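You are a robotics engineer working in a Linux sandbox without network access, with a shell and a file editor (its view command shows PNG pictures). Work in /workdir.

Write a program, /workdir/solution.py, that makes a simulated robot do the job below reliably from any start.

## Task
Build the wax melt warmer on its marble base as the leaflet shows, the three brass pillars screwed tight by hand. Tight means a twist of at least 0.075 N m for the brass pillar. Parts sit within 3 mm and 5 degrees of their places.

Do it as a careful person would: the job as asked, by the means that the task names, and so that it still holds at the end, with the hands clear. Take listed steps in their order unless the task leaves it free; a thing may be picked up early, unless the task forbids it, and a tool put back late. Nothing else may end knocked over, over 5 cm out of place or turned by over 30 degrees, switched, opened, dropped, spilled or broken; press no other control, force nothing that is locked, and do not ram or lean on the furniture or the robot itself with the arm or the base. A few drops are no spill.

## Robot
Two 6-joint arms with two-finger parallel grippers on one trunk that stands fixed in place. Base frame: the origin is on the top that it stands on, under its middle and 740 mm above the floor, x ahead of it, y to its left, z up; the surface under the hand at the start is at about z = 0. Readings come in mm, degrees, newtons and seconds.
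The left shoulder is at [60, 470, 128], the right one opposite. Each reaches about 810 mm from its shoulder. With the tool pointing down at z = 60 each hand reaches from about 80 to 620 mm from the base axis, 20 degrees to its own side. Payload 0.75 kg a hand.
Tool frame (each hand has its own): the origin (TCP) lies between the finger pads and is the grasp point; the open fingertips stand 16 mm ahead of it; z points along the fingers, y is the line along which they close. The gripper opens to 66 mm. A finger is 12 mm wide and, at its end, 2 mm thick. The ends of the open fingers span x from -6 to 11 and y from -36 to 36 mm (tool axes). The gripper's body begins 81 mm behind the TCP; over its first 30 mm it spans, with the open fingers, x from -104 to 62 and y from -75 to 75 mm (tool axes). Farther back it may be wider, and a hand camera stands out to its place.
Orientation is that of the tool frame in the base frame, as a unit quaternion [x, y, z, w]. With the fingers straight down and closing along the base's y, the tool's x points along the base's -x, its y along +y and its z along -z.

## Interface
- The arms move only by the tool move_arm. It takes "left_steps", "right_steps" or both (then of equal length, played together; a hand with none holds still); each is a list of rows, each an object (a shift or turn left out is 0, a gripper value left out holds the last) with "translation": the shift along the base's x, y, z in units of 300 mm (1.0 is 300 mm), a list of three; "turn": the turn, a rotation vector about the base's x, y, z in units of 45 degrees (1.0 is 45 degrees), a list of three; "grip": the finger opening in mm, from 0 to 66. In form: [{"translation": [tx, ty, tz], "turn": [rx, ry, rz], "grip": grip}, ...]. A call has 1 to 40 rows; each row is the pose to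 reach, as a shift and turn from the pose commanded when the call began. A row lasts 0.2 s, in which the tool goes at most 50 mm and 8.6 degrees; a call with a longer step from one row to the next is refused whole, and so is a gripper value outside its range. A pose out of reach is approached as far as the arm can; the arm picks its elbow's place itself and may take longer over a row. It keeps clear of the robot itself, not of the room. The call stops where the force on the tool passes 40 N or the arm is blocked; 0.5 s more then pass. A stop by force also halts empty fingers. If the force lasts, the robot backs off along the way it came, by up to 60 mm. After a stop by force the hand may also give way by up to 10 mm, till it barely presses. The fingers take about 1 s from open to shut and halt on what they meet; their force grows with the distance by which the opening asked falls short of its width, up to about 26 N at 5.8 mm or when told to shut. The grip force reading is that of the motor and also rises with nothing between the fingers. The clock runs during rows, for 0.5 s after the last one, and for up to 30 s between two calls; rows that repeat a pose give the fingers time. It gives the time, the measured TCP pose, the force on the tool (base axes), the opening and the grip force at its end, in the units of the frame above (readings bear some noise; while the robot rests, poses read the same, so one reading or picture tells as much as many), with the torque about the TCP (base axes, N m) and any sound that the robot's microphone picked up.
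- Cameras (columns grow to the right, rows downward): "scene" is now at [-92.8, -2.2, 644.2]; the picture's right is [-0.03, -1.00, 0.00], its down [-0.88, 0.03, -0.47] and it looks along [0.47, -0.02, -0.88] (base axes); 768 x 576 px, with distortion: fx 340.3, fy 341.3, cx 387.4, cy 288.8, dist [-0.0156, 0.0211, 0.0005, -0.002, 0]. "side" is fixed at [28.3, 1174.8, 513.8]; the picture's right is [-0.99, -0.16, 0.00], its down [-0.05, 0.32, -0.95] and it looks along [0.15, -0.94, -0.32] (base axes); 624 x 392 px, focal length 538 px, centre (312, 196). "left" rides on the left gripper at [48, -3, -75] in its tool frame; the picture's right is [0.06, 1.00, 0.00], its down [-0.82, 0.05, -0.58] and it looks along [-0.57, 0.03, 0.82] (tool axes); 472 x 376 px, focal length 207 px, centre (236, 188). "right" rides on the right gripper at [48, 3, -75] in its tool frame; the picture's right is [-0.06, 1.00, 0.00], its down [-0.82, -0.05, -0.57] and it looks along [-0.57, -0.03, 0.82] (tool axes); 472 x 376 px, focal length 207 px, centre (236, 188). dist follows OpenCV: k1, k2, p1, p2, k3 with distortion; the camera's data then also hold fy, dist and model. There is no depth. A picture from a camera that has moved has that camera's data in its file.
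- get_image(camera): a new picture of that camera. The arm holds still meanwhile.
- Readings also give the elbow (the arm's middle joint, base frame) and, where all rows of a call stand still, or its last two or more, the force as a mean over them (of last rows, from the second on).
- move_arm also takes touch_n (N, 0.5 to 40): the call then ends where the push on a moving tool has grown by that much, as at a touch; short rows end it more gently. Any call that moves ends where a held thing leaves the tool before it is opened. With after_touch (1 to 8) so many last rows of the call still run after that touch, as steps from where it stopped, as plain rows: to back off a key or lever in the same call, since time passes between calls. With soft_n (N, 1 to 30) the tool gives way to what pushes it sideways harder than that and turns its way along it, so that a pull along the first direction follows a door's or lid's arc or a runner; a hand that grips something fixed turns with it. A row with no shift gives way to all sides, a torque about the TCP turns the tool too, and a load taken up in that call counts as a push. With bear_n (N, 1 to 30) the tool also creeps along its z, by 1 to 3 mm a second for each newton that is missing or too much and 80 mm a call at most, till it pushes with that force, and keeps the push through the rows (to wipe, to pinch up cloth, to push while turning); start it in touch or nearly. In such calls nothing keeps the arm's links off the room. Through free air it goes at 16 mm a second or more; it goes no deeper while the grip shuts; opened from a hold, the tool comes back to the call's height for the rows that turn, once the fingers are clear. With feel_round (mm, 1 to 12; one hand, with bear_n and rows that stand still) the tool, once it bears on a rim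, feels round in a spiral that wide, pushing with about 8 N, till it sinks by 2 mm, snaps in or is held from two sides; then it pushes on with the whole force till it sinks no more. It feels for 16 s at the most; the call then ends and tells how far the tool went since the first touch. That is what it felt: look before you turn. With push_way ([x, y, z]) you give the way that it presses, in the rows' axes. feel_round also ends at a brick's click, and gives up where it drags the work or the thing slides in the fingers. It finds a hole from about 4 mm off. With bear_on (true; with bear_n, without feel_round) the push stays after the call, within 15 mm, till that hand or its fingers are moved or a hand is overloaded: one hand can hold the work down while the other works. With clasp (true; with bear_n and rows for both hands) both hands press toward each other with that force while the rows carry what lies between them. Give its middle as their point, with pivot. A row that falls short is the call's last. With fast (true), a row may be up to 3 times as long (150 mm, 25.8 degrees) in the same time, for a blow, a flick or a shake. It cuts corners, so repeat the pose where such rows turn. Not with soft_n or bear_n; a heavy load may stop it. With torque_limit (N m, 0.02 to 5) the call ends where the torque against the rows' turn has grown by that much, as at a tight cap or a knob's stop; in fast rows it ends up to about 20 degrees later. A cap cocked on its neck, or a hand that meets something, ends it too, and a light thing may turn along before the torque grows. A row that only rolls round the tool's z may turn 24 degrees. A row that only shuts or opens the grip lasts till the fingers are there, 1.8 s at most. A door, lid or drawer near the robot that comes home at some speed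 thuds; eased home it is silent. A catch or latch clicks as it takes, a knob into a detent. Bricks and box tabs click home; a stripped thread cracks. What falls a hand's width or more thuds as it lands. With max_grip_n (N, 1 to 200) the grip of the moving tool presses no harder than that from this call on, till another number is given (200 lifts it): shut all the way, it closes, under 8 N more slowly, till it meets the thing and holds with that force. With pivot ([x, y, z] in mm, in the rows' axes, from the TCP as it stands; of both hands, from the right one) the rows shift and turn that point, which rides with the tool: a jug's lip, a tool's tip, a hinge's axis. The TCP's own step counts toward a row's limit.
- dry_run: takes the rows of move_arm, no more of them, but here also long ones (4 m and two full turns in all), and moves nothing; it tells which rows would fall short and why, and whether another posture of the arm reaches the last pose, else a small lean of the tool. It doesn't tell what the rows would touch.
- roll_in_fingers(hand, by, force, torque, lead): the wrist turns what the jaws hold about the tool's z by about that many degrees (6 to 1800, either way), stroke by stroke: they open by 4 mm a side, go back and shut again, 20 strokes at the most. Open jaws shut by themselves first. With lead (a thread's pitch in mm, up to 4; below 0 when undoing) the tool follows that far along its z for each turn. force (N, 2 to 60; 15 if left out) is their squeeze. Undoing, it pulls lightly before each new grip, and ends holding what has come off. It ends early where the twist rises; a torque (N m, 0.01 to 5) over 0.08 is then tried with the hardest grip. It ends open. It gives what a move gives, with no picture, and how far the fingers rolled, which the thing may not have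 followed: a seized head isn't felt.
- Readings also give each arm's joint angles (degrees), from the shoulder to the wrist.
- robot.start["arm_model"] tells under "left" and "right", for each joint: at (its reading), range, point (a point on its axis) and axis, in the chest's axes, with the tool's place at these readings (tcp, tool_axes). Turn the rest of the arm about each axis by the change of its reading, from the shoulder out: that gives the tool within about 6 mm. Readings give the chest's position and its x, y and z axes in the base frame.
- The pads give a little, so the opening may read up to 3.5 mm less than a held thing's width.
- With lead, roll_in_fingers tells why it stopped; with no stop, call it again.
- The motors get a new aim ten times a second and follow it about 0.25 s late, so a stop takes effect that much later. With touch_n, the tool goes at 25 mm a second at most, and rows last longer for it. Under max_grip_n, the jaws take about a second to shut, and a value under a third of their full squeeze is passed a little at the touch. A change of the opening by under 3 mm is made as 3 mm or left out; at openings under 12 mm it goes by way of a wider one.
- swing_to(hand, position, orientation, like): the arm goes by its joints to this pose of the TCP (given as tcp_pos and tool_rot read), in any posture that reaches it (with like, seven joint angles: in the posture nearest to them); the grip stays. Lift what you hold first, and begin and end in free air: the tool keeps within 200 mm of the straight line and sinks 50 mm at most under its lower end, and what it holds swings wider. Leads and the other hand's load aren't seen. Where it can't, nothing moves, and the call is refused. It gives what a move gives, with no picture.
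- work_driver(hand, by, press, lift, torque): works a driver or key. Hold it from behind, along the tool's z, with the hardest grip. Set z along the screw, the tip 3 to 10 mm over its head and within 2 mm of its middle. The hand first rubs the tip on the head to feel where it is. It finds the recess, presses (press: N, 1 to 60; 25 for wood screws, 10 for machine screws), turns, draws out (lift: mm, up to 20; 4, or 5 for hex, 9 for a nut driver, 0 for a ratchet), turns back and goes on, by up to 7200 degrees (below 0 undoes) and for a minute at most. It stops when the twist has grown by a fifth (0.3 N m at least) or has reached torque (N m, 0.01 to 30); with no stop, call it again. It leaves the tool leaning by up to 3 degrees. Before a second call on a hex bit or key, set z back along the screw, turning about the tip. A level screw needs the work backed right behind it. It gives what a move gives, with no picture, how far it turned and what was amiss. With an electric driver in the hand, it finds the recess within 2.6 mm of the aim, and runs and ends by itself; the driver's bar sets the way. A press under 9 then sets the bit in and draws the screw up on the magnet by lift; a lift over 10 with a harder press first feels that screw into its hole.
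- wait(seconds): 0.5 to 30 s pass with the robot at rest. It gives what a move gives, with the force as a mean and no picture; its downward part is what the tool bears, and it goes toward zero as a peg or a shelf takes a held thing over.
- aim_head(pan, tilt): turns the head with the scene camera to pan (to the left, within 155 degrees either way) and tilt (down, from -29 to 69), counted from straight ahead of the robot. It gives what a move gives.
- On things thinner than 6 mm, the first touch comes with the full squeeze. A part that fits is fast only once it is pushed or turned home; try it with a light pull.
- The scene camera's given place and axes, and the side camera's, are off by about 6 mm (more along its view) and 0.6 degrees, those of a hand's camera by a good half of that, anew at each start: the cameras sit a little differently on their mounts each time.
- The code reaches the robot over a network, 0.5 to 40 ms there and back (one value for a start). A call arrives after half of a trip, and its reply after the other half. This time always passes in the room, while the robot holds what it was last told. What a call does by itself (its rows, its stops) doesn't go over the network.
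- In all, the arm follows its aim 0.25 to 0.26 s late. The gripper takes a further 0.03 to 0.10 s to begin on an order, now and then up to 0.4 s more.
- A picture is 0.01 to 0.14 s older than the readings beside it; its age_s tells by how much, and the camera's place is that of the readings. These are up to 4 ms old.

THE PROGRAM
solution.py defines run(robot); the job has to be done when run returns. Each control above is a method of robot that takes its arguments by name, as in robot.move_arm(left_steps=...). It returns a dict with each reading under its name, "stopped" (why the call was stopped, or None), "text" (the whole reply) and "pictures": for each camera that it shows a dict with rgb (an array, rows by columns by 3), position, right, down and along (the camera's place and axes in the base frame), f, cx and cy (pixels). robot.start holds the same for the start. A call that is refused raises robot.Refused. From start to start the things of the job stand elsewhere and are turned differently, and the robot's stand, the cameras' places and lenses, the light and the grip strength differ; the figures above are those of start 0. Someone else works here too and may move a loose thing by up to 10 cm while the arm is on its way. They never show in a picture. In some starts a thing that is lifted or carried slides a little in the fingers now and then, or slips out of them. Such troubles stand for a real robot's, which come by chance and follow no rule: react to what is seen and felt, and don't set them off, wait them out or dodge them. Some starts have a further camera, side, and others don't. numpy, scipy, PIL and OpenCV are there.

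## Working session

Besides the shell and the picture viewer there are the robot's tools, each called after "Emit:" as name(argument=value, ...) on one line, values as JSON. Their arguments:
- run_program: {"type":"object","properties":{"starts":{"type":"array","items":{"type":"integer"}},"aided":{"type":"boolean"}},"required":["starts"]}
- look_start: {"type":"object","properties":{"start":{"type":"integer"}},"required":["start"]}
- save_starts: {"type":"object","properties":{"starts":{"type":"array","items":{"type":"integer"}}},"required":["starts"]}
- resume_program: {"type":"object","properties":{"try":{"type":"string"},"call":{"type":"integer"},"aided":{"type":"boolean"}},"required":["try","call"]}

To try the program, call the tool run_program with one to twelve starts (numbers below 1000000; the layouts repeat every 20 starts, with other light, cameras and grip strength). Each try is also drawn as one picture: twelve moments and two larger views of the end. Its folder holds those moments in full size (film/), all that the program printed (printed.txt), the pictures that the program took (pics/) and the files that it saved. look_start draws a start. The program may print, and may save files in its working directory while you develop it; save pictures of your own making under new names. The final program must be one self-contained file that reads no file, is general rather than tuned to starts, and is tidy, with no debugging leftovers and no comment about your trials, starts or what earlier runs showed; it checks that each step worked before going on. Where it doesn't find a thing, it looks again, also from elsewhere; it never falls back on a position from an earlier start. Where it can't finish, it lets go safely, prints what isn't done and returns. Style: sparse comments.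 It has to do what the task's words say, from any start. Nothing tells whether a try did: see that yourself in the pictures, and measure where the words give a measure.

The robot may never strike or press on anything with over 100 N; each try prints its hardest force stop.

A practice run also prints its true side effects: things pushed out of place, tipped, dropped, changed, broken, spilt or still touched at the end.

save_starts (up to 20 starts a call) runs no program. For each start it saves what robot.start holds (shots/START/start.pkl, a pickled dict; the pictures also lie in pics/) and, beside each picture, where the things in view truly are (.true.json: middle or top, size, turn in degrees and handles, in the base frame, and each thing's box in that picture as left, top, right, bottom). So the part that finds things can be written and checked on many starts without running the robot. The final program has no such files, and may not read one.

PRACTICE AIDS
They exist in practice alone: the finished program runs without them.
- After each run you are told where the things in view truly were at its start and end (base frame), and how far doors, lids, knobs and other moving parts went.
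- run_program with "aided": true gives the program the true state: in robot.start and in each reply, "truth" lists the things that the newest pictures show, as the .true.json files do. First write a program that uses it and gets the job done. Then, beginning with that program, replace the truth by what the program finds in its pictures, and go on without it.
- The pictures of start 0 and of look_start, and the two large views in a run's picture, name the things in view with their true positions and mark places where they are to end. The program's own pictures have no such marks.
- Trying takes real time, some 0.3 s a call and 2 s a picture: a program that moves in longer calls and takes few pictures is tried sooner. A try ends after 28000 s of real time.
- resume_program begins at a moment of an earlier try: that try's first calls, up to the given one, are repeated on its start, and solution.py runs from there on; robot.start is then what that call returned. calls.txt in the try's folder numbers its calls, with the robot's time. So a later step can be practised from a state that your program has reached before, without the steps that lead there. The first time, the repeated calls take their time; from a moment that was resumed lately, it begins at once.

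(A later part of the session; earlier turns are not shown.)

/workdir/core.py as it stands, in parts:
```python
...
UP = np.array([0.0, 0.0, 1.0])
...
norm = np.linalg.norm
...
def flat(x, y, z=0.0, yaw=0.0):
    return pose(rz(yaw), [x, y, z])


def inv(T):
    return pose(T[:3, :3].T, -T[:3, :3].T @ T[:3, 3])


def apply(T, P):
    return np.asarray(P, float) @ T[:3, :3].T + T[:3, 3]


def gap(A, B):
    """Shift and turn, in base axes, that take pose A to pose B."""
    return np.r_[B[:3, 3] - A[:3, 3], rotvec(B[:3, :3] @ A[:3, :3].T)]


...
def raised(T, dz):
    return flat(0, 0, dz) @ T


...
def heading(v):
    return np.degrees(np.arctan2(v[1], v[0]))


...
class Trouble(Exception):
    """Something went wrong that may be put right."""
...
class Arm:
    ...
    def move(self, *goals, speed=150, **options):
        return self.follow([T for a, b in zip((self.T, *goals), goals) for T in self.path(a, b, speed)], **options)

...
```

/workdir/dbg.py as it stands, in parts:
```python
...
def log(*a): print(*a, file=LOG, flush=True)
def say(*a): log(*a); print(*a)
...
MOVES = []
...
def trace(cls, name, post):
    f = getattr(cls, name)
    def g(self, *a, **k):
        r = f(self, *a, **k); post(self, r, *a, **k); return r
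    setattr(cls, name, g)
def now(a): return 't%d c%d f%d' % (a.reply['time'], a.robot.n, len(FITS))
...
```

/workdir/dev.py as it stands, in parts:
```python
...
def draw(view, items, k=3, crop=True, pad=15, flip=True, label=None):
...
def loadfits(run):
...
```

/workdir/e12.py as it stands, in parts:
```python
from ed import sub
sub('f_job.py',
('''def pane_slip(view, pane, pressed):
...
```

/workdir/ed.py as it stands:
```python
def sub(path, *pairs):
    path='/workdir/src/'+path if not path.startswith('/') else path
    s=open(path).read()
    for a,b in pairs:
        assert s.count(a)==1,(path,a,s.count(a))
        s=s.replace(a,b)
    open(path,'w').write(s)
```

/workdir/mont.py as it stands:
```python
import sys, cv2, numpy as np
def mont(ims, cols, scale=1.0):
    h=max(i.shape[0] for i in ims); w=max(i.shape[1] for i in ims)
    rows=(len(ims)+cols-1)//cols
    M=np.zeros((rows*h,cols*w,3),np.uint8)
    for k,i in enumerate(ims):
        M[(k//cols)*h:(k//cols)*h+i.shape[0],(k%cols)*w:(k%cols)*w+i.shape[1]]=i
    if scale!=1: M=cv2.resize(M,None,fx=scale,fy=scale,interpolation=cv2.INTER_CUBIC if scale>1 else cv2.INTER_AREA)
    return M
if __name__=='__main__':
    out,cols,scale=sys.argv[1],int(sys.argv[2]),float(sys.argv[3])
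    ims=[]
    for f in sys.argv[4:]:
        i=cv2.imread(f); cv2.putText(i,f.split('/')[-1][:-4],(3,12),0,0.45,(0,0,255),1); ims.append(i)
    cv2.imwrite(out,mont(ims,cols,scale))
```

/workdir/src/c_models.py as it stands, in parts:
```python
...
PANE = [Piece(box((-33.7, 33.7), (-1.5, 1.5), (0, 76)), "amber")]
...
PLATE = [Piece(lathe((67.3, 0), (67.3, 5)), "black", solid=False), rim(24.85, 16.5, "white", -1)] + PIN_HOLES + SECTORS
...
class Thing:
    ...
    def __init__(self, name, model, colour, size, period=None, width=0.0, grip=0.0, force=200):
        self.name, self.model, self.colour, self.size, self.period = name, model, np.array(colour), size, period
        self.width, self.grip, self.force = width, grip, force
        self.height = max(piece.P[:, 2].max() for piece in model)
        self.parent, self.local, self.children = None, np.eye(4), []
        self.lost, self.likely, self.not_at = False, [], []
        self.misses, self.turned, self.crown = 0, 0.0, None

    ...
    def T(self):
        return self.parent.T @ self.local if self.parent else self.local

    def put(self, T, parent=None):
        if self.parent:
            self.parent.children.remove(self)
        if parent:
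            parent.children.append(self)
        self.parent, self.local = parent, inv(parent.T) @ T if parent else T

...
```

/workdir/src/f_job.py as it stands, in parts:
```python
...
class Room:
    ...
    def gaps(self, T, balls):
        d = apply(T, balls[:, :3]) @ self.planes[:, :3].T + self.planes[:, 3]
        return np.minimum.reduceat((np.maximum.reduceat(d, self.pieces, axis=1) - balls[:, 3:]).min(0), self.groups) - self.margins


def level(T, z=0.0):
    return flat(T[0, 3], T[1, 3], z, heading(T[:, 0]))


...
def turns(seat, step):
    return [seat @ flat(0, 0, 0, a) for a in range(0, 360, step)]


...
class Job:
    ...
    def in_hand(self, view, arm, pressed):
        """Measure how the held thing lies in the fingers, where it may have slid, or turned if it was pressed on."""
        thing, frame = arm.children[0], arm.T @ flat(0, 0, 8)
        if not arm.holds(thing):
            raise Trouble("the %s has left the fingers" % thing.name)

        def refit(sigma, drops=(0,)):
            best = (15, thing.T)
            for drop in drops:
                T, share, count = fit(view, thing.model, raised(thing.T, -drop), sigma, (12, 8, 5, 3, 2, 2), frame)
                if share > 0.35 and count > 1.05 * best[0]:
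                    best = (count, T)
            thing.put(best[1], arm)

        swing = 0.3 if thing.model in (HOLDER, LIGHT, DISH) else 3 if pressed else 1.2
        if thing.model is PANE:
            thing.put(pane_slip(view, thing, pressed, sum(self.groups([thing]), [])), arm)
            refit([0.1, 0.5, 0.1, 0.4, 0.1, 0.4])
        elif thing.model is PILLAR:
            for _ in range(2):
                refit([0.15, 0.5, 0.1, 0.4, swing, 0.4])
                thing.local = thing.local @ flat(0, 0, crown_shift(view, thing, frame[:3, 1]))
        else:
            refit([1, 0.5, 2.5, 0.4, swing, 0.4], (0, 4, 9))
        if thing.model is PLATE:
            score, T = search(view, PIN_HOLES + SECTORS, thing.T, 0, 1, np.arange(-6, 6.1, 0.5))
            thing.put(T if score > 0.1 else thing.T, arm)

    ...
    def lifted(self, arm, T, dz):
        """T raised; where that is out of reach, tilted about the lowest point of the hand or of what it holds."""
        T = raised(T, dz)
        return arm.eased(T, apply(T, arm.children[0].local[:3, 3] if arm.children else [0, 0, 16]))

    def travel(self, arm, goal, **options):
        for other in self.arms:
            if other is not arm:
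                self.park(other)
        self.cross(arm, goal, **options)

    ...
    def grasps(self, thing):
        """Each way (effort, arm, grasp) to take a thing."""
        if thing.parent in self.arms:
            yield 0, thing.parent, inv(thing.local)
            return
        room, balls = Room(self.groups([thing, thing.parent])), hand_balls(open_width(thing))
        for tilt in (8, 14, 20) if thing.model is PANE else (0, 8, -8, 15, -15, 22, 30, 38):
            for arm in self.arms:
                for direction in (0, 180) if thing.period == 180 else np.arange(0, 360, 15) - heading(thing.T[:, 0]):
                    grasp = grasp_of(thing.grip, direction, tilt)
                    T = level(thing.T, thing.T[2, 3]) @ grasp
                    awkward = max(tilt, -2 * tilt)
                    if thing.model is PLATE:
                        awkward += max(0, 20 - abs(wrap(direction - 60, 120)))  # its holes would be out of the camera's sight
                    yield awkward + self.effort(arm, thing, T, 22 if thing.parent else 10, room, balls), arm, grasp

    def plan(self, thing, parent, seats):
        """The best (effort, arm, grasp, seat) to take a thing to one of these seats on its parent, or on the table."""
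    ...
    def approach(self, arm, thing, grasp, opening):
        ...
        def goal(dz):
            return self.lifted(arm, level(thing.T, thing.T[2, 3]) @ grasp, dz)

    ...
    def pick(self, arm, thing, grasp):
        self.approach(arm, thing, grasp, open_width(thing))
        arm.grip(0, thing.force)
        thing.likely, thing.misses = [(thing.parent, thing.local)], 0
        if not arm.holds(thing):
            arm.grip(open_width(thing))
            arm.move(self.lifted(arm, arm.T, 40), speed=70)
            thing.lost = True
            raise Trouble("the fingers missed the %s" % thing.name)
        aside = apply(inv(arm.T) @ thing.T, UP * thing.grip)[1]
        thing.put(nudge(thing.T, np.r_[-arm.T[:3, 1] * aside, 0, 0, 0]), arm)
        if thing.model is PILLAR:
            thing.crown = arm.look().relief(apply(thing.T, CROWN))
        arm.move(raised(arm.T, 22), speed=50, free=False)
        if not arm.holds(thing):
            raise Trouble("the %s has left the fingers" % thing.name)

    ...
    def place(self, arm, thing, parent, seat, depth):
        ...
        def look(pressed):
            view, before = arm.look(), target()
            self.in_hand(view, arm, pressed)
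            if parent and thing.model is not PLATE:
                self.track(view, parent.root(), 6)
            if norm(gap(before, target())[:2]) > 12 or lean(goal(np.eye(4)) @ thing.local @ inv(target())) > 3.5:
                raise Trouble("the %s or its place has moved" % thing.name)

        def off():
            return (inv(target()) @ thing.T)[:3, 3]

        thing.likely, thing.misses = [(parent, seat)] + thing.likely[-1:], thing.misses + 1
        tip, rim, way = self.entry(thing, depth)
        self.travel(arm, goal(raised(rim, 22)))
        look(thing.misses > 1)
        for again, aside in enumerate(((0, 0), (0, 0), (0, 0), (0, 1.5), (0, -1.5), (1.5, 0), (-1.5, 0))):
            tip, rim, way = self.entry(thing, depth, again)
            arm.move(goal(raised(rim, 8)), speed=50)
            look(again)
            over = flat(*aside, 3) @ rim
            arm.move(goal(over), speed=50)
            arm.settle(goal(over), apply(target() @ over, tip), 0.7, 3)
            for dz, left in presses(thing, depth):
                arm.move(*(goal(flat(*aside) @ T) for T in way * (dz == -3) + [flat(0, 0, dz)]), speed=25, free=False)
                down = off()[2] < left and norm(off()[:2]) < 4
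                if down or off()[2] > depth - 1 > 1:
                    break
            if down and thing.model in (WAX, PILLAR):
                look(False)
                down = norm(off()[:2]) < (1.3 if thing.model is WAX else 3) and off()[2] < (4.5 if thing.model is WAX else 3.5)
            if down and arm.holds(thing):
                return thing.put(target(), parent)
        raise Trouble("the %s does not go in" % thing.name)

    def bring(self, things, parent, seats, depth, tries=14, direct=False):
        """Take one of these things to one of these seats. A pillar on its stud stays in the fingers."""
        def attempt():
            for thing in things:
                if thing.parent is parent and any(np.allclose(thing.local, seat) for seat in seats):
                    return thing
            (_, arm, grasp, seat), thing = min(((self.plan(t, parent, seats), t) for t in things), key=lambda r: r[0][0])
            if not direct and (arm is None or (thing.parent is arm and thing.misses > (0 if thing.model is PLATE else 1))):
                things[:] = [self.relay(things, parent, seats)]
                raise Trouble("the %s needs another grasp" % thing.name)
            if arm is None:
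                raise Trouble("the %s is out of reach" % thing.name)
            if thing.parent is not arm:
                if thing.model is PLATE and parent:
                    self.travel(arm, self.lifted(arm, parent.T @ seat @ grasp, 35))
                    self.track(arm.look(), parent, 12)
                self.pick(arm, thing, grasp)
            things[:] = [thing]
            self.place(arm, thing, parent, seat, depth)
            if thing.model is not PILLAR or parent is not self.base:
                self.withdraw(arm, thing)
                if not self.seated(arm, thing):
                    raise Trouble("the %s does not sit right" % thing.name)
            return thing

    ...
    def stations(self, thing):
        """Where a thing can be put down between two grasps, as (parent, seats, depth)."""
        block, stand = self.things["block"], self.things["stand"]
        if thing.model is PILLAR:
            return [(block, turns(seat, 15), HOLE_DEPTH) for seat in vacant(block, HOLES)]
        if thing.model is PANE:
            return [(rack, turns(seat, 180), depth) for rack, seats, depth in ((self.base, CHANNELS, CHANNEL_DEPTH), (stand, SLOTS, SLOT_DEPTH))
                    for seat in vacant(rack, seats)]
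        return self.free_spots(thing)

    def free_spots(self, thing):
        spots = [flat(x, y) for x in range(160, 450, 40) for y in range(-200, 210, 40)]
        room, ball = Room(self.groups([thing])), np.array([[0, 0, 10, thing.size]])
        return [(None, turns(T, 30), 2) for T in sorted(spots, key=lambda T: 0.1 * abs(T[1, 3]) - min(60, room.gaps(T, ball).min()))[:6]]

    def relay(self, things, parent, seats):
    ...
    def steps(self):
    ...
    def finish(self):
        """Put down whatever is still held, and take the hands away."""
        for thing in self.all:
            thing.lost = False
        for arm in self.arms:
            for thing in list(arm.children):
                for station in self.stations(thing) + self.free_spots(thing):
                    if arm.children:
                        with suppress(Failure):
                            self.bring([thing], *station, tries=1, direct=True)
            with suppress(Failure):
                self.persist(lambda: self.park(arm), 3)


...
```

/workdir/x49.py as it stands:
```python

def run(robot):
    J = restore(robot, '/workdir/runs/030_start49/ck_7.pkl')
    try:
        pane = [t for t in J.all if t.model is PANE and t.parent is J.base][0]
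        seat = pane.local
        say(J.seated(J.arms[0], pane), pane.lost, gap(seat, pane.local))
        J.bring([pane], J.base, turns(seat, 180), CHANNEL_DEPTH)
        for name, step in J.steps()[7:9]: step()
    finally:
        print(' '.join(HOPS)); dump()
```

View /workdir/v/a.png

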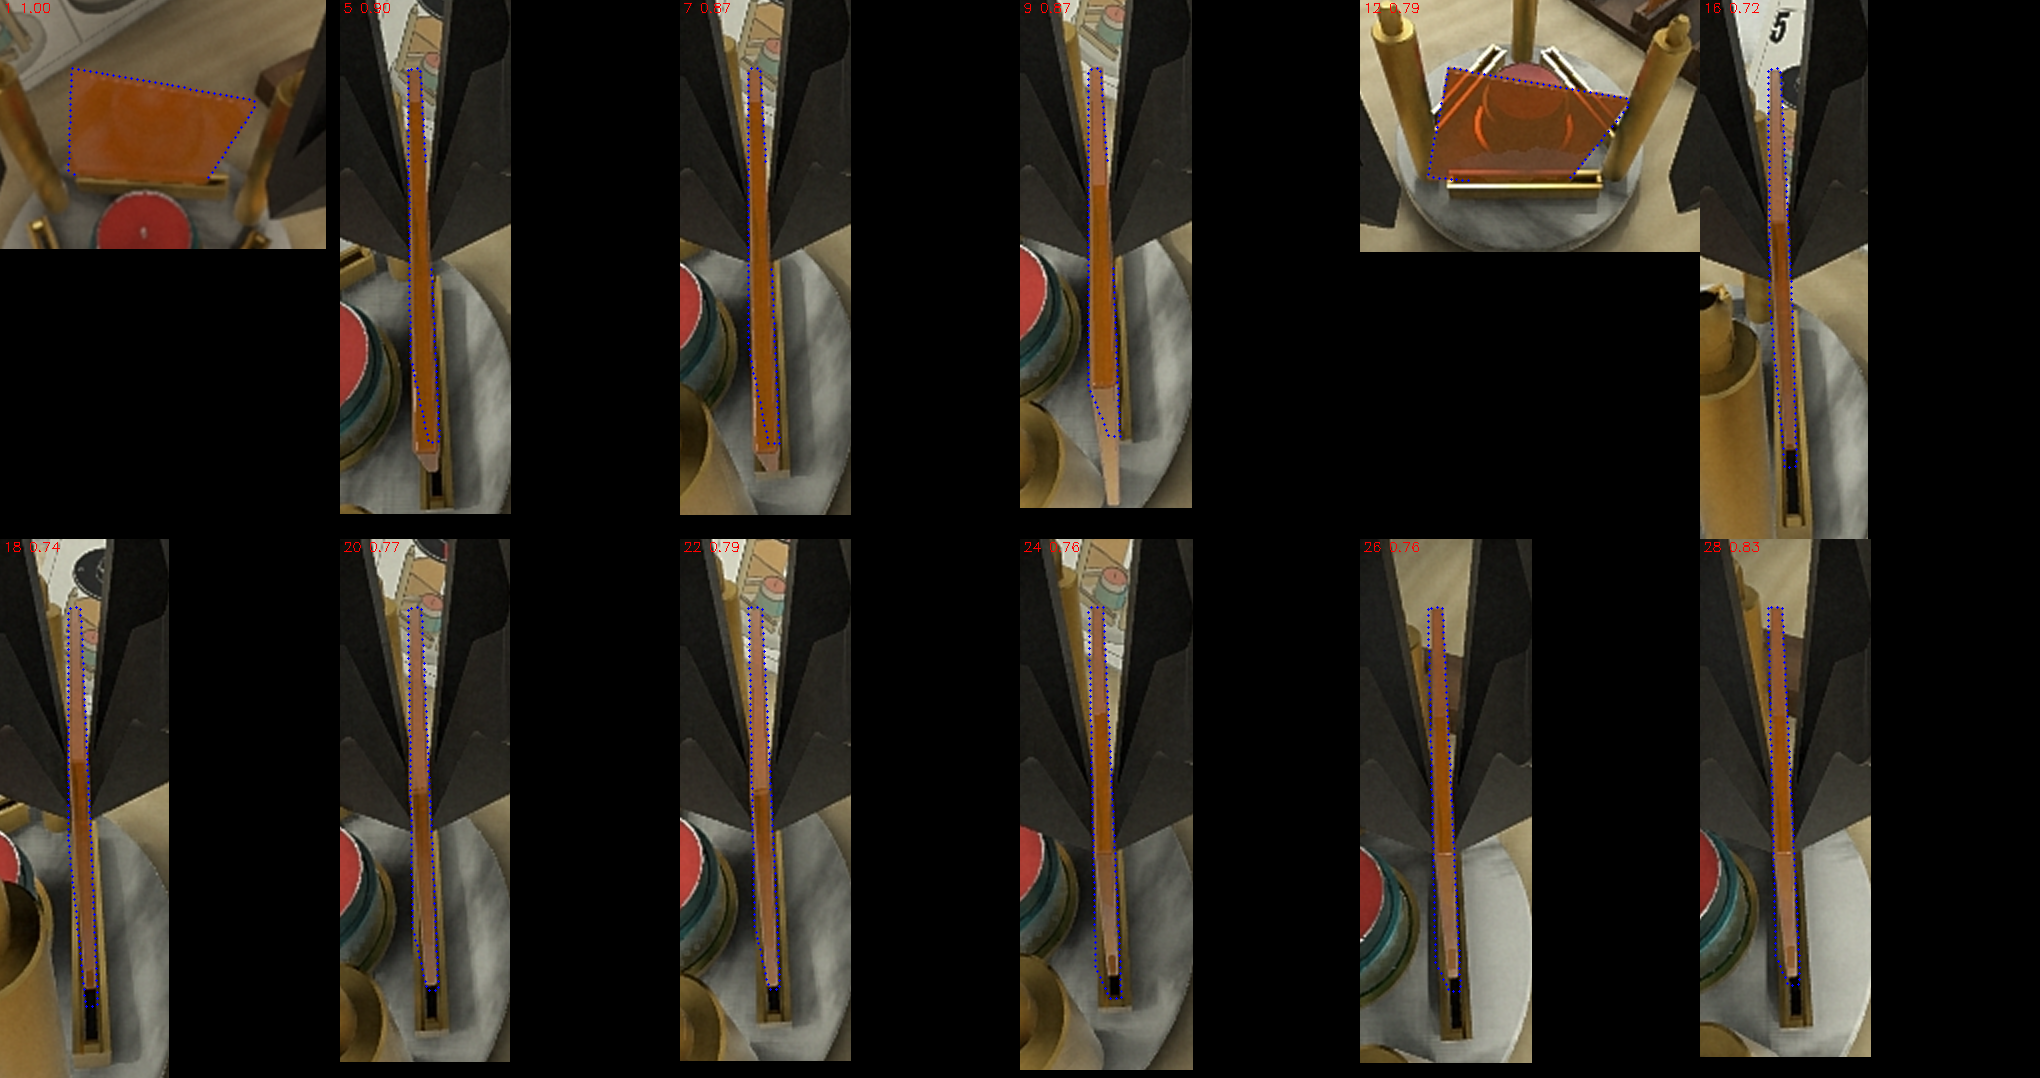

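```bash
cd /workdir && python3 - <<'EOF'
import glob,re
n=0
for f in sorted(glob.glob('runs/02[6-9]*/log.txt')+glob.glob('runs/030*/log.txt')):
    cur=None
    for l in open(f):
        if l.startswith(' pick') : cur=[l.rstrip()[:70]] if 'pane' in l else None
        elif cur is not None and (l.startswith('   down') or 'SLID' in l or 'TROUBLE' in l): cur.append(l.rstrip()[:110])
        elif cur is not None and l.startswith(' place'):
            n+=1
            if len(cur)>2: print(f.split('/')[1],'\n'.join(cur))
            cur=None
print(n)
EOF
```

```text
027_start20  pick t493 c285 f84 l amber pane tilt 8 open 1.9 [-0.6  0.1  0.3 -0.1 
  SLID t500 c287 f86 amber pane [ 2.8 -0.3  4.8  0.3  0.9  0. ]
   down (0, 0) -3 [ 0.5 -1.6 10.  -0.5  0.7  0.2] [-0.2, 7.9, 15.8]
   down (0, 0) -7 [ 0.7 -0.6  0.2 -0.3  0.3  0.2] [0.2, -1.4, 6.3]
027_start20  pick t573 c322 f102 l amber pane tilt 8 open 1.9 [-1.4  0.1 -0.5 -0. 
  SLID t580 c324 f104 amber pane [ 2.7 -0.2  6.   0.2  0.7 -0.2]
   down (0, 0) -3 [ 0.4  0.8 -0.3 -0.2  0.2  0. ] [-2.0, 6.4, 1.8]
027_start20  pick t605 c338 f111 l amber pane tilt 8 open 1.9 [-0.4  0.2 -1.6 -0.2
  SLID t611 c340 f113 amber pane [ 2.4 -0.1  1.8  0.2  0.7 -0.2]
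   down (0, 0) -3 [-0.4  0.4 -0.3 -0.1  0.4  0.1] [1.3, -2.5, 8.7]
027_start24  pick t568 c320 f96 l amber pane tilt 8 open 1.8 [-0.8  0.1 -0.7 -0.2 
  SLID t573 c322 f98 amber pane [ 1.9  0.  -2.4  0.2  0.5 -0. ]
   down (0, 0) -3 [ 0.1 -0.4  0.6 -0.2 -0.1 -0.1] [-1.9, 2.7, 8.3]
027_start30  pick t583 c330 f104 l amber pane tilt 8 open 1.9 [ 0.5 -0.1 -0.5  0.1
   down (0, 0) -3 [-0.6 -0.9 10.2 -0.3  0.7  0.1] [-3.2, 10.0, 17.0]
   down (0, 0) -7 [-0.6 -1.1  9.8 -0.3  0.8  0.1] [-4.6, 12.6, 21.5]
   down (0, 0) -3 [ 0.1 -0.9  9.7 -0.2  0.9 -0. ] [-1.4, 9.2, 21.9]
   down (0, 0) -7 [ 0.4 -1.   9.2 -0.4  1.  -0.1] [-2.4, 13.1, 25.2]
   down (0, 0) -3 [-0.1  0.4 -0.1 -0.   0.2 -0.2] [-0.8, 1.6, 8.3]
027_start36  pick t514 c289 f86 l amber pane tilt 8 open 1.9 [ 1.1  0.   0.2 -0.1 
   down (0, 0) -3 [-2.6 -5.9 14.3 -2.   0.9  0.5] [-0.2, 5.0, 24.1]
   down (0, 0) -3 [ 1.8 -3.1 13.8 -1.3  0.4  0.6] [-0.6, 7.3, 18.7]
   down (0, 0) -3 [ 2.5 -3.8  9.4 -1.1  0.3  0.3] [1.2, 5.9, 19.0]
   down (0, 0) -7 [ 3.8 -4.9  8.3 -1.3  0.3  0.6] [0.2, 7.5, 21.3]
   down (0, 1.5) -3 [ 0.  -1.8 10.7 -1.2  0.6  0.5] [-0.7, 6.3, 18.7]
   down (0, 1.5) -7 [ 0.5 -3.3 10.  -1.6  0.6  0.4] [-1.1, 4.4, 24.5]
   down (0, -1.5) -3 [-1.8 -4.8 10.1 -1.4  0.9  0.7] [-1.0, 3.8, 21.7]
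   down (0, -1.5) -7 [-1.9 -5.2 10.2 -1.6  0.9  0.5] [-4.6, 6.9, 21.8]
   down (1.5, 0) -3 [-13.2  -4.4  15.8  -2.1   2.2  -0.5] [-2.9, -4.3, 38.6]
   down (-1.5, 0) -3 [ 2.2 -3.3  9.8 -1.3  0.1  0.3] [-0.1, 6.7, 20.4]
   down (-1.5, 0) -7 [ 5.3 -3.7  6.1 -1.3 -0.2  0.5] [-3.2, 11.0, 19.3]
  TROUBLE t603 c336 f110 the amber pane does not go in 2.3 [350.6 118.1  85. ]
   down (0, 0) -3 [-0.2 -3.6 10.  -1.3  0.5  0.3] [0.2, 3.7, 22.5]
   down (0, 0) -7 [-0.  -5.5 10.  -1.7  0.5  0.3] [-0.9, 4.6, 24.7]
   down (0, 0) -3 [-3.5 -3.7 12.1 -1.3  0.9  0.1] [-1.3, 2.5, 24.0]
  SLID t628 c349 f121 amber pane [ 2.9 -0.1 -1.4  0.1  2.  -0.3]
   down (0, 0) -3 [-4.9 -4.2 13.1 -1.6  1.2  0.4] [-0.9, 1.7, 25.9]
   down (0, 1.5) -3 [-3.  -2.9 12.7 -1.2  1.   0.4] [-1.3, 3.2, 22.9]
   down (0, -1.5) -3 [-3.7 -5.4 12.9 -1.5  0.9  0.2] [-4.1, 4.3, 24.7]
   down (1.5, 0) -3 [-2.1 -3.6 13.2 -1.6  1.   0.4] [-2.8, 2.4, 23.7]
   down (-1.5, 0) -3 [-4.3 -3.6 14.2 -1.7  1.   0.3] [-2.7, 4.3, 24.8]
  TROUBLE t676 c375 f134 the amber pane does not go in 2.3 [345.2 107.6  89.3]
   down (0, 0) -3 [-1.1  5.  13.5  1.6 -0.3  0.4] [-1.7, 2.3, 25.8]
   down (0, 0) -3 [-0.7  3.8 13.3  1.4 -0.5  0.3] [-0.4, 1.7, 25.1]
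   down (0, 0) -3 [-1.3  5.3 13.5  1.7 -0.5  0.4] [-0.3, 1.6, 28.3]
   down (0, 1.5) -3 [-1.   5.3 13.7  1.2 -0.3  0.5] [-3.3, 4.9, 28.1]
   down (0, -1.5) -3 [-1.8  3.9 14.3  1.7 -0.3  0.4] [0.5, 1.6, 27.4]
   down (1.5, 0) -3 [-1.2  3.8 13.9  1.4 -0.4  0.3] [-1.6, 5.2, 24.5]
   down (-1.5, 0) -3 [-3.4  4.1 13.7  1.3 -0.2  0.4] [-1.7, 4.4, 25.9]
  TROUBLE t753 c412 f158 the amber pane does not go in 2.3 [357.  128.4  87.7]
   down (0, 0) -3 [-2.9 -0.1 13.2 -0.3  1.6 -0. ] [-2.1, 1.9, 22.7]
   down (0, 0) -3 [-1.1 -0.9 12.1 -0.5  1.2 -0. ] [-3.9, 4.2, 22.0]
   down (0, 0) -3 [-1.9 -0.3 13.1 -0.3  1.4  0.1] [-2.4, 2.3, 20.9]
   down (0, 1.5) -3 [-2.9 -0.2 13.1 -0.5  1.5  0.1] [-2.3, 3.8, 21.3]
   down (0, -1.5) -3 [-3.  -0.7 14.1 -0.3  1.5 -0.2] [-5.1, 4.8, 24.0]
   down (1.5, 0) -3 [-1.2 -0.8 13.3 -0.2  1.5 -0.1] [-4.1, 2.5, 19.4]
   down (-1.5, 0) -3 [-3.7 -0.7 13.6 -0.1  1.5  0.1] [-6.2, 6.4, 16.5]
  TROUBLE t826 c450 f182 the amber pane does not go in 1.9 [422.6 113.5  88. ]
   down (0, 0) -3 [-2.7 -0.5 13.1 -0.2  1.4  0.1] [-4.7, 4.7, 19.0]
   down (0, 0) -3 [-1.9 -0.5 13.3 -0.2  1.5  0.1] [-5.1, 5.2, 17.2]
   down (0, 0) -3 [-1.4 -0.7 13.  -0.2  1.3 -0.1] [-7.4, 7.4, 16.8]
   down (0, 1.5) -3 [-1.7  0.1 13.  -0.2  1.3  0.1] [-2.8, 5.5, 19.1]
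   down (0, -1.5) -3 [-2.3 -1.  13.3 -0.2  1.3  0.1] [-6.1, 5.2, 20.1]
   down (1.5, 0) -3 [-0.8 -1.  13.  -0.4  1.5  0.2] [-7.6, 7.3, 18.2]
   down (-1.5, 0) -3 [-3.3 -0.1 13.3 -0.3  1.2  0.1] [-8.8, 7.1, 16.7]
  TROUBLE t896 c487 f206 the amber pane does not go in 1.9 [421.7 113.7  88.4]
   down (0, 0) -3 [-2.7 -0.3 12.5 -0.1  1.4  0.1] [-4.3, 3.5, 21.0]
   down (0, 0) -3 [-1.6 -0.7 12.1 -0.3  1.3  0.2] [-5.7, 5.9, 20.1]
   down (0, 0) -3 [-1.4 -0.7 12.7 -0.3  1.2 -0. ] [-5.9, 6.8, 19.5]
   down (0, 1.5) -3 [-1.7  0.2 12.8 -0.4  1.3  0.2] [-5.2, 5.7, 19.7]
   down (0, -1.5) -3 [-1.5 -1.3 13.  -0.1  1.3  0.1] [-6.0, 5.2, 19.4]
   down (1.5, 0) -3 [ 1.6 -0.2 12.1 -0.2  0.9 -0.1] [-6.3, 5.2, 15.1]
   down (-1.5, 0) -3 [-3.3  0.1 14.1 -0.2  1.2  0.2] [-7.0, 6.9, 19.7]
  TROUBLE t968 c527 f230 the amber pane does not go in 1.9 [421.6 113.9  89.8]
   down (0, 0) -3 [-1.6 -0.9 12.1 -0.2  1.3  0.1] [-2.4, 6.0, 21.2]
   down (0, 0) -3 [-2.  -0.5 11.7 -0.1  1.5 -0. ] [-6.5, 5.4, 18.2]
   down (0, 0) -3 [-2.6 -0.9 11.6 -0.2  1.3  0.1] [-4.0, 4.4, 20.3]
   down (0, 1.5) -3 [-1.9  0.3 11.8 -0.3  1.2  0.2] [-3.8, 6.1, 19.3]
   down (0, -1.5) -3 [-0.7 -0.8 11.9 -0.3  1.2  0.2] [-6.5, 6.0, 17.5]
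   down (1.5, 0) -3 [ 0.4 -0.4 11.3  0.   1.2  0. ] [-4.7, 5.1, 21.7]
   down (-1.5, 0) -3 [-3.8 -0.1 12.7 -0.3  1.4 -0. ] [-7.2, 6.6, 20.7]
  TROUBLE t1037 c564 f254 the amber pane does not go in 1.9 [421.7 114.3  88.2]
   down (0, 0) -3 [-1.1 -0.4 12.3 -0.3  1.1  0.2] [-6.2, 6.1, 16.5]
   down (0, 0) -3 [-1.9 -0.7 12.2 -0.2  1.5  0.2] [-6.0, 6.8, 18.8]
   down (0, 0) -3 [-0.7 -0.6 12.3 -0.4  1.2  0. ] [-5.1, 5.9, 18.9]
   down (0, 1.5) -3 [-2.7  0.4 12.  -0.1  1.4  0.2] [-4.8, 3.8, 13.2]
   down (0, -1.5) -3 [-3.  -1.1 11.8 -0.3  1.5  0. ] [-7.1, 4.8, 19.7]
   down (1.5, 0) -3 [ 0.7 -0.5 11.5 -0.4  0.8  0.1] [-5.5, 5.7, 22.8]
   down (-1.5, 0) -3 [-3.  -0.6 12.3 -0.1  1.2  0.3] [-6.0, 6.8, 18.1]
  TROUBLE t1116 c608 f278 the amber pane does not go in 1.9 [421.5 115.6  88.6]
   down (0, 0) -3 [-1.7 -0.6 11.6 -0.2  1.4  0.2] [-5.2, 5.7, 21.8]
   down (0, 0) -3 [-0.8 -1.  12.2 -0.1  1.1  0.2] [-5.4, 5.1, 20.0]
   down (0, 0) -3 [-1.6 -0.3 12.2 -0.4  1.3  0. ] [-5.5, 5.2, 22.5]
   down (0, 1.5) -3 [-0.7 -0.1 12.3 -0.4  1.3  0.2] [-5.1, 6.7, 20.2]
   down (0, -1.5) -3 [-1.6 -1.2 12.3 -0.3  1.2  0.2] [-5.8, 6.3, 20.5]
   down (1.5, 0) -3 [-0.  -0.5 12.  -0.3  1.1 -0.2] [-6.3, 6.3, 16.6]
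   down (-1.5, 0) -3 [-1.7 -0.9 12.1 -0.1  1.1 -0. ] [-6.1, 5.4, 21.9]
  TROUBLE t1184 c645 f302 the amber pane does not go in 1.9 [421.4 115.8  88.4]
   down (0, 0) -3 [-2.3 -0.5 12.3 -0.2  1.2  0.2] [-6.7, 6.4, 20.0]
   down (0, 0) -3 [-0.3  0.  12.5 -0.3  1.   0. ] [-9.1, 7.9, 15.7]
   down (0, 0) -3 [-1.5 -0.2 13.8 -0.2  1.5  0.1] [-6.0, 6.6, 25.5]
  SLID t1226 c670 f316 amber pane [ 1.5  0.5 -0.2 -0.3  2.5  0.2]
   down (0, 1.5) -3 [-2.7 -0.  12.5 -0.6  1.5 -0.1] [-4.6, 5.4, 17.5]
   down (0, -1.5) -3 [-1.8 -1.1 12.2 -0.2  1.2  0.1] [-8.7, 6.6, 19.4]
   down (1.5, 0) -3 [-0.2 -0.5 12.3 -0.4  1.4  0.1] [-7.4, 6.2, 15.1]
   down (-1.5, 0) -3 [-4.4 -0.4 14.1 -0.2  1.5  0.2] [-4.4, 6.2, 29.7]
  TROUBLE t1270 c694 f326 the amber pane does not go in 1.9 [422.3 114.6  89.8]
   down (0, 0) -3 [-3.5 -0.5 12.1 -0.3  1.6  0.2] [-4.4, 5.6, 15.4]
   down (0, 0) -3 [-3.6 -0.6 12.3 -0.1  1.6  0.2] [-4.3, 3.7, 17.2]
   down (0, 0) -3 [-3.8 -0.7 11.4 -0.1  1.7  0.2] [-3.6, 5.4, 16.8]
   down (0, 1.5) -3 [ 0.5  0.1  0.  -0.1  0.3  0.1] [1.6, 0.5, 11.1]
028_start31  pick t718 c343 f105 r amber pane tilt 14 open 1.7 [-2.2 -1.  -2.9  0.
  SLID t725 c345 f106 amber pane [-0.1  1.4  1.  -0.6 -2.5  0.2]
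   down (0, 0) -3 [-0.6  0.5  0.8  0.2 -0.1 -0.1] [-5.9, -5.5, 4.5]
028_start36  pick t590 c324 f111 l amber pane tilt 8 open 1.9 [-1.   0.1 -1.2 -0. 
   down (0, 0) -3 [-1.  -0.4  6.1 -0.1  0.7  0.1] [-1.8, 2.9, 13.6]
   down (0, 0) -7 [-1.5 -0.8  6.  -0.1  1.   0. ] [-3.3, 5.0, 21.5]
  SLID t614 c336 f116 amber pane [ 2.3 -0.4  5.7  0.3  1.  -0.1]
   down (0, 0) -3 [ 1.1 -1.  -0.3  0.   0.   0.2] [-1.5, 1.4, 13.0]
028_start37  pick t577 c314 f98 l amber pane tilt 8 open 1.7 [-1.3  0.7 -0.4 -0.6 
   down (0, 0) -3 [-0.7  2.  10.1  0.6  1.  -0.1] [-7.3, 4.9, 22.4]
   down (0, 0) -7 [-0.6  2.7  9.7  0.9  1.2 -0.2] [-9.5, 9.0, 22.6]
   down (0, 0) -3 [ 0.7  0.8 -0.9 -0.1  0.1  0. ] [-0.8, 1.4, 12.5]
028_start38  pick t800 c409 f140 l amber pane tilt 8 open 1.9 [-0.   0.1 -0.  -0.1
  SLID t807 c411 f141 amber pane [ 2.  -0.2 -2.3 -0.1  0.  -0.1]
   down (0, 0) -3 [ 0.1  0.6  0.5 -0.   0.4 -0.2] [0.7, -0.1, 9.7]
028_start38  pick t841 c429 f147 l amber pane tilt 8 open 1.9 [ 0.2  0.4  0.7 -0.3
  SLID t847 c431 f148 amber pane [ 2.1 -0.6 -2.3  0.4 -0.  -0.1]
   down (0, 0) -3 [ 0.4 -2.4 10.2 -0.6  0.4  0.1] [-1.8, 5.5, 16.4]
   down (0, 0) -7 [ 0.5 -1.3  0.1 -0.2  0.2  0. ] [0.0, 2.8, 16.7]
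028_start39  pick t606 c329 f107 l amber pane tilt 8 open 2.0 [-1.3  0.5 -1.4 -0.4
  SLID t615 c333 f110 amber pane [ 1.9 -0.2  6.8  0.2  1.  -0.1]
   down (0, 0) -3 [-0.9  0.4  9.8  0.1  1.1 -0. ] [-8.5, 7.7, 21.7]
   down (0, 0) -7 [-0.8  0.1  9.5  0.   1.3 -0.1] [-8.9, 9.2, 23.5]
   down (0, 0) -3 [ 0.   0.3 -0.8 -0.1  0.   0.2] [-1.3, 3.2, 13.2]
029_start10  pick t607 c337 f134 l amber pane tilt 8 open 1.9 [ 0.5 -0.  -0.3 -0. 
   down (0, 0) -3 [-0.1 -0.6 10.4 -0.4  0.8  0.1] [-2.8, 10.8, 19.9]
   down (0, 0) -7 [ 0.2  0.  -0.  -0.2  0.5  0. ] [-2.4, 6.7, 15.9]
029_start10  pick t646 c356 f143 l amber pane tilt 8 open 1.9 [-1.1 -0.1 -0.1  0.1
  SLID t652 c358 f144 amber pane [ 2.  -0.3 -2.8  0.  -0.  -0.2]
   down (0, 0) -3 [-3.1  1.8 11.   0.6  1.3 -0.2] [-5.5, 5.4, 17.6]
   down (0, 0) -7 [-1.5  1.8  7.8  0.5  1.3 -0.2] [-4.7, 5.6, 17.9]
  SLID t667 c365 f148 amber pane [-5.6  0.2  1.1 -0.  -6.5 -0.1]
   down (0, 0) -3 [ 0.8 -0.  -2.1 -0.1 -0.5  0. ] [-0.3, 2.0, 8.9]
029_start11  pick t754 c354 f143 l amber pane tilt 8 open 1.9 [-0.2  0.3  0.3 -0.3
  SLID t762 c356 f144 amber pane [ 2.3  0.2 -1.9 -0.2 -0.  -0. ]
   down (0, 0) -3 [ 0.6 -0.1 -1.3 -0.  -0.2 -0.3] [-2.0, 1.2, 8.5]
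029_start13  pick t512 c289 f114 r amber pane tilt 14 open 1.9 [ 2.3 -0.5  0.6  0.
  SLID t518 c291 f115 amber pane [ 2.8  1.   6.  -0.5  0.   0.3]
   down (0, 0) -3 [ 0.4  0.1  0.5  0.  -0.3 -0. ] [-0.2, -0.8, 8.3]
029_start13  pick t588 c323 f132 l amber pane tilt 8 open 1.9 [-0.1  0.  -0.  -0. 
  SLID t596 c325 f133 amber pane [ 0.1 -0.1  5.5  0.  -1.5  0.1]
   down (0, 0) -3 [0.4 0.9 0.6 0.3 0.2 0.2] [0.0, -0.5, 9.1]
029_start16  pick t563 c306 f126 l amber pane tilt 8 open 1.9 [ 0.4  0.1 -0.6 -0.1
  SLID t572 c309 f127 amber pane [ 2.4 -0.2  7.7  0.3 -0.5 -0.2]
   down (0, 0) -3 [ 0.4 -0.2 -0.9  0.2  0.2 -0.1] [0.1, -0.1, 7.6]
029_start16  pick t604 c325 f135 l amber pane tilt 8 open 1.9 [ 0.8  0.3 -0.1 -0.2
  SLID t610 c327 f136 amber pane [ 2.6 -0.4  6.2  0.3  0.  -0.1]
   down (0, 0) -3 [-0.3  0.8 -0.5  0.1  0.2  0.2] [-1.9, 3.0, 8.0]
029_start19  pick t532 c294 f118 l amber pane tilt 8 open 1.9 [ 1.1 -0.2 -0.2  0.2
  SLID t541 c296 f119 amber pane [ 0.8 -0.3  5.   0.5 -0.5 -0.3]
   down (0, 0) -3 [-0.   1.2 -1.   0.2  0.   0.1] [1.4, -2.2, 11.1]
029_start42  pick t726 c414 f206 l amber pane tilt 14 open 1.8 [ 0.1  0.2  0.3 -0.
  SLID t735 c416 f207 amber pane [-0.  -0.   7.7  0.1 -3.  -0.3]
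  SLID t738 c418 f209 amber pane [-0.6 -0.6 -5.5  0.2  0.  -0.1]
   down (0, 0) -3 [-0.3  0.5 -0.4  0.2 -0.   0.3] [-0.2, -1.2, 7.2]
030_start46  pick t529 c290 f122 l amber pane tilt 8 open 1.9 [-1.1  0.5 -0.2 -0.4
  SLID t535 c292 f123 amber pane [ 2.5 -0.7 -2.4  0.6  0.  -0.4]
   down (0, 0) -3 [-0.1  0.7 -0.3  0.   0.1  0.1] [-2.4, 4.8, 6.7]
030_start49  pick t502 c270 f115 l amber pane tilt 8 open 2.1 [-0.4  0.1 -0.4 -0.1
  SLID t509 c272 f116 amber pane [ 2.2 -0.5  5.8  0.1  0.   0.2]
  SLID t511 c274 f118 amber pane [-6.3  0.2  3.7  0.4 -3.5  0.3]
   down (0, 0) -3 [-5.2 -0.7  3.9 -0.6  0.4 -0.5] [2.6, -5.4, 12.0]
   down (0, 0) -7 [-7.  -0.8  2.4 -0.9  0.8 -0.4] [1.7, -6.5, 15.8]
030_start52  pick t580 c316 f123 l amber pane tilt 8 open 2.0 [-0.6  0.2  0.2 -0.1
  SLID t590 c319 f124 amber pane [ 1.5 -0.5  3.8  0.5  0.  -0.3]
   down (0, 0) -3 [ 0.2  5.1 12.   1.9  0.3 -0.4] [1.7, -5.5, 19.7]
   down (0, 0) -3 [ 0.3 -0.1 -0.5  0.  -0.  -0.3] [0.3, -1.5, 7.3]
030_start52  pick t674 c360 f143 l amber pane tilt 8 open 2.0 [ 0.2  0.4  0.3 -0.4
   down (0, 0) -3 [-4.2  1.5 11.1  0.2  1.6 -0.3] [-3.5, 1.7, 16.9]
   down (0, 0) -3 [ 0.6  0.8 -1.   0.1 -0.1 -0. ] [-2.0, 0.2, 11.0]
030_start54  pick t527 c299 f114 l amber pane tilt 8 open 1.9 [ 0.5  0.3 -1.1 -0.3
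  SLID t533 c301 f115 amber pane [ 1.  -0.1  2.9  0.3  0.  -0.2]
   down (0, 0) -3 [-0.8  0.4  0.8 -0.3  0.3 -0. ] [-0.7, 3.8, 12.5]
030_start54  pick t615 c336 f132 l amber pane tilt 8 open 1.9 [-1.   0.6 -2.  -0.6
  SLID t621 c338 f133 amber pane [ 4.6 -0.5  9.9  0.4  2.  -0.1]
   down (0, 0) -3 [-1.1 -2.9 12.  -0.9  1.1  0.1] [-0.7, 8.5, 18.8]
   down (0, 0) -3 [ 0.2  0.4 -0.2  0.1  0.1  0.1] [-0.6, 2.1, 11.3]
131
```

```bash
cd /workdir && python3 - <<'EOF'
from dev import *
F=loadfits('030_start49')
cv2.imwrite('v/a.png',mont([draw(F[i]['view'],[(F[i]['model'],F[i]['T'])],k=1.6,crop=False,label=f"{i}") for i in (123,132)],2,1))
EOF
```

```text
(no output)
```

View /workdir/v/a.png

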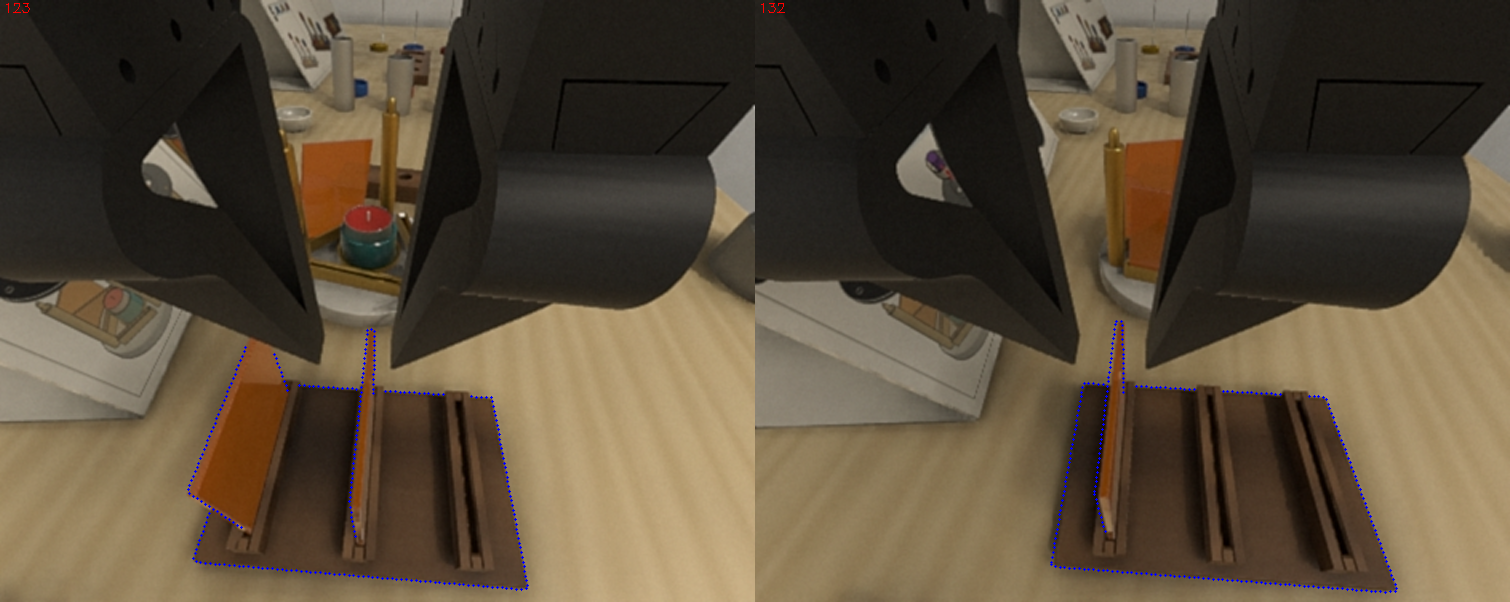

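```bash
cd /workdir && cat > /tmp/e.py <<'EOF'
from ed import sub
sub('c_models.py',
('self.misses, self.turned, self.crown = 0, 0.0, None','self.misses, self.turned, self.crown, self.grasp = 0, 0.0, None, None'),
('''    def put(self, T, parent=None):''','''    def upright(self):
        """The pose, stood upright about the point where the thing is gripped."""
        return flat(*(apply(self.T, UP * self.grip) - UP * self.grip), heading(self.T[:, 0]))

    def put(self, T, parent=None):'''))
sub('f_job.py',
('T = level(thing.T, thing.T[2, 3]) @ grasp\n','T = thing.upright() @ grasp\n'),
('return self.lifted(arm, level(thing.T, thing.T[2, 3]) @ grasp, dz)','return self.lifted(arm, thing.upright() @ grasp, dz)'),
('''def level(T, z=0.0):
    return flat(T[0, 3], T[1, 3], z, heading(T[:, 0]))''','''def level(T):
    return flat(T[0, 3], T[1, 3], 0, heading(T[:, 0]))'''),
('thing.likely, thing.misses = [(thing.parent, thing.local)], 0','thing.likely, thing.misses, thing.grasp = [(thing.parent, thing.local)], 0, grasp'),
('''            raise Trouble("the %s has left the fingers" % thing.name)

    def entry(''','''            raise Trouble("the %s has left the fingers" % thing.name)
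        if thing.model is PANE and norm(gap(thing.local, inv(grasp))[3:]) > 5:
            self.square(arm, thing)

    def square(self, arm, pane):
        """Press a held pane's edge on the bare table, so that it lies in the fingers as it should."""
        pane.put(arm.T @ inv(pane.grasp), arm)
        spot = self.plan(pane, None, self.free_spots(pane))[3]
        if spot is not None:
            self.travel(arm, raised(spot, 25) @ pane.grasp)
            arm.move(raised(spot, -12) @ pane.grasp, speed=25, free=False)
            pane.put(level(pane.T), arm)
            arm.move(raised(arm.T, 25), speed=50, free=False)

    def entry('''),
('''        look(thing.misses > 1)
        for again, aside in enumerate(((0, 0), (0, 0), (0, 0), (0, 1.5), (0, -1.5), (1.5, 0), (-1.5, 0))):
''','''        look(thing.misses > 1 and thing.model is not PANE)
        asides = [(0, 0)] * 3 + [(0, 1.5), (0, -1.5), (1.5, 0), (-1.5, 0)] * (thing.model is not PANE or thing.misses > 2)
        for again, aside in enumerate(asides):
'''),
('''                    return thing
            (_, arm, grasp, seat), thing =''','''                    return thing
                if thing.model is PANE and thing.parent in self.arms and thing.misses:
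                    self.square(thing.parent, thing)
            (_, arm, grasp, seat), thing ='''),
('thing.misses > (0 if thing.model is PLATE else 1))','thing.misses > (0 if thing.model is PLATE else 2))'),
('''        return self.free_spots(thing)
''','''        return [(None, turns(spot, 30), 2) for spot in self.free_spots(thing, 360)]
'''),
('''    def free_spots(self, thing):
''','''    def free_spots(self, thing, step=30):
        """Poses on the emptiest parts of the table, turned in these steps."""
'''),
('''        return [(None, turns(T, 30), 2) for T in sorted(spots, key=lambda T: 0.1 * abs(T[1, 3]) - min(60, room.gaps(T, ball).min()))[:6]]
''','''        spots.sort(key=lambda T: 0.1 * abs(T[1, 3]) - min(60, room.gaps(T, ball).min()))
        return [T for spot in spots[:6] for T in turns(spot, step)]
'''),
('self.stations(thing) + self.free_spots(thing):','self.stations(thing) + [(None, self.free_spots(thing), 2)]:'))
EOF
python3 /tmp/e.py
cat >> dbg.py <<'EOF'
trace(Job, 'square', lambda J, r, arm, pane: say('  SQUARED', now(arm), gap(inv(pane.grasp), pane.local), MOVES[-2]['force']))
EOF
./build.sh dbg.py x49.py
```

```text
(no output)
```

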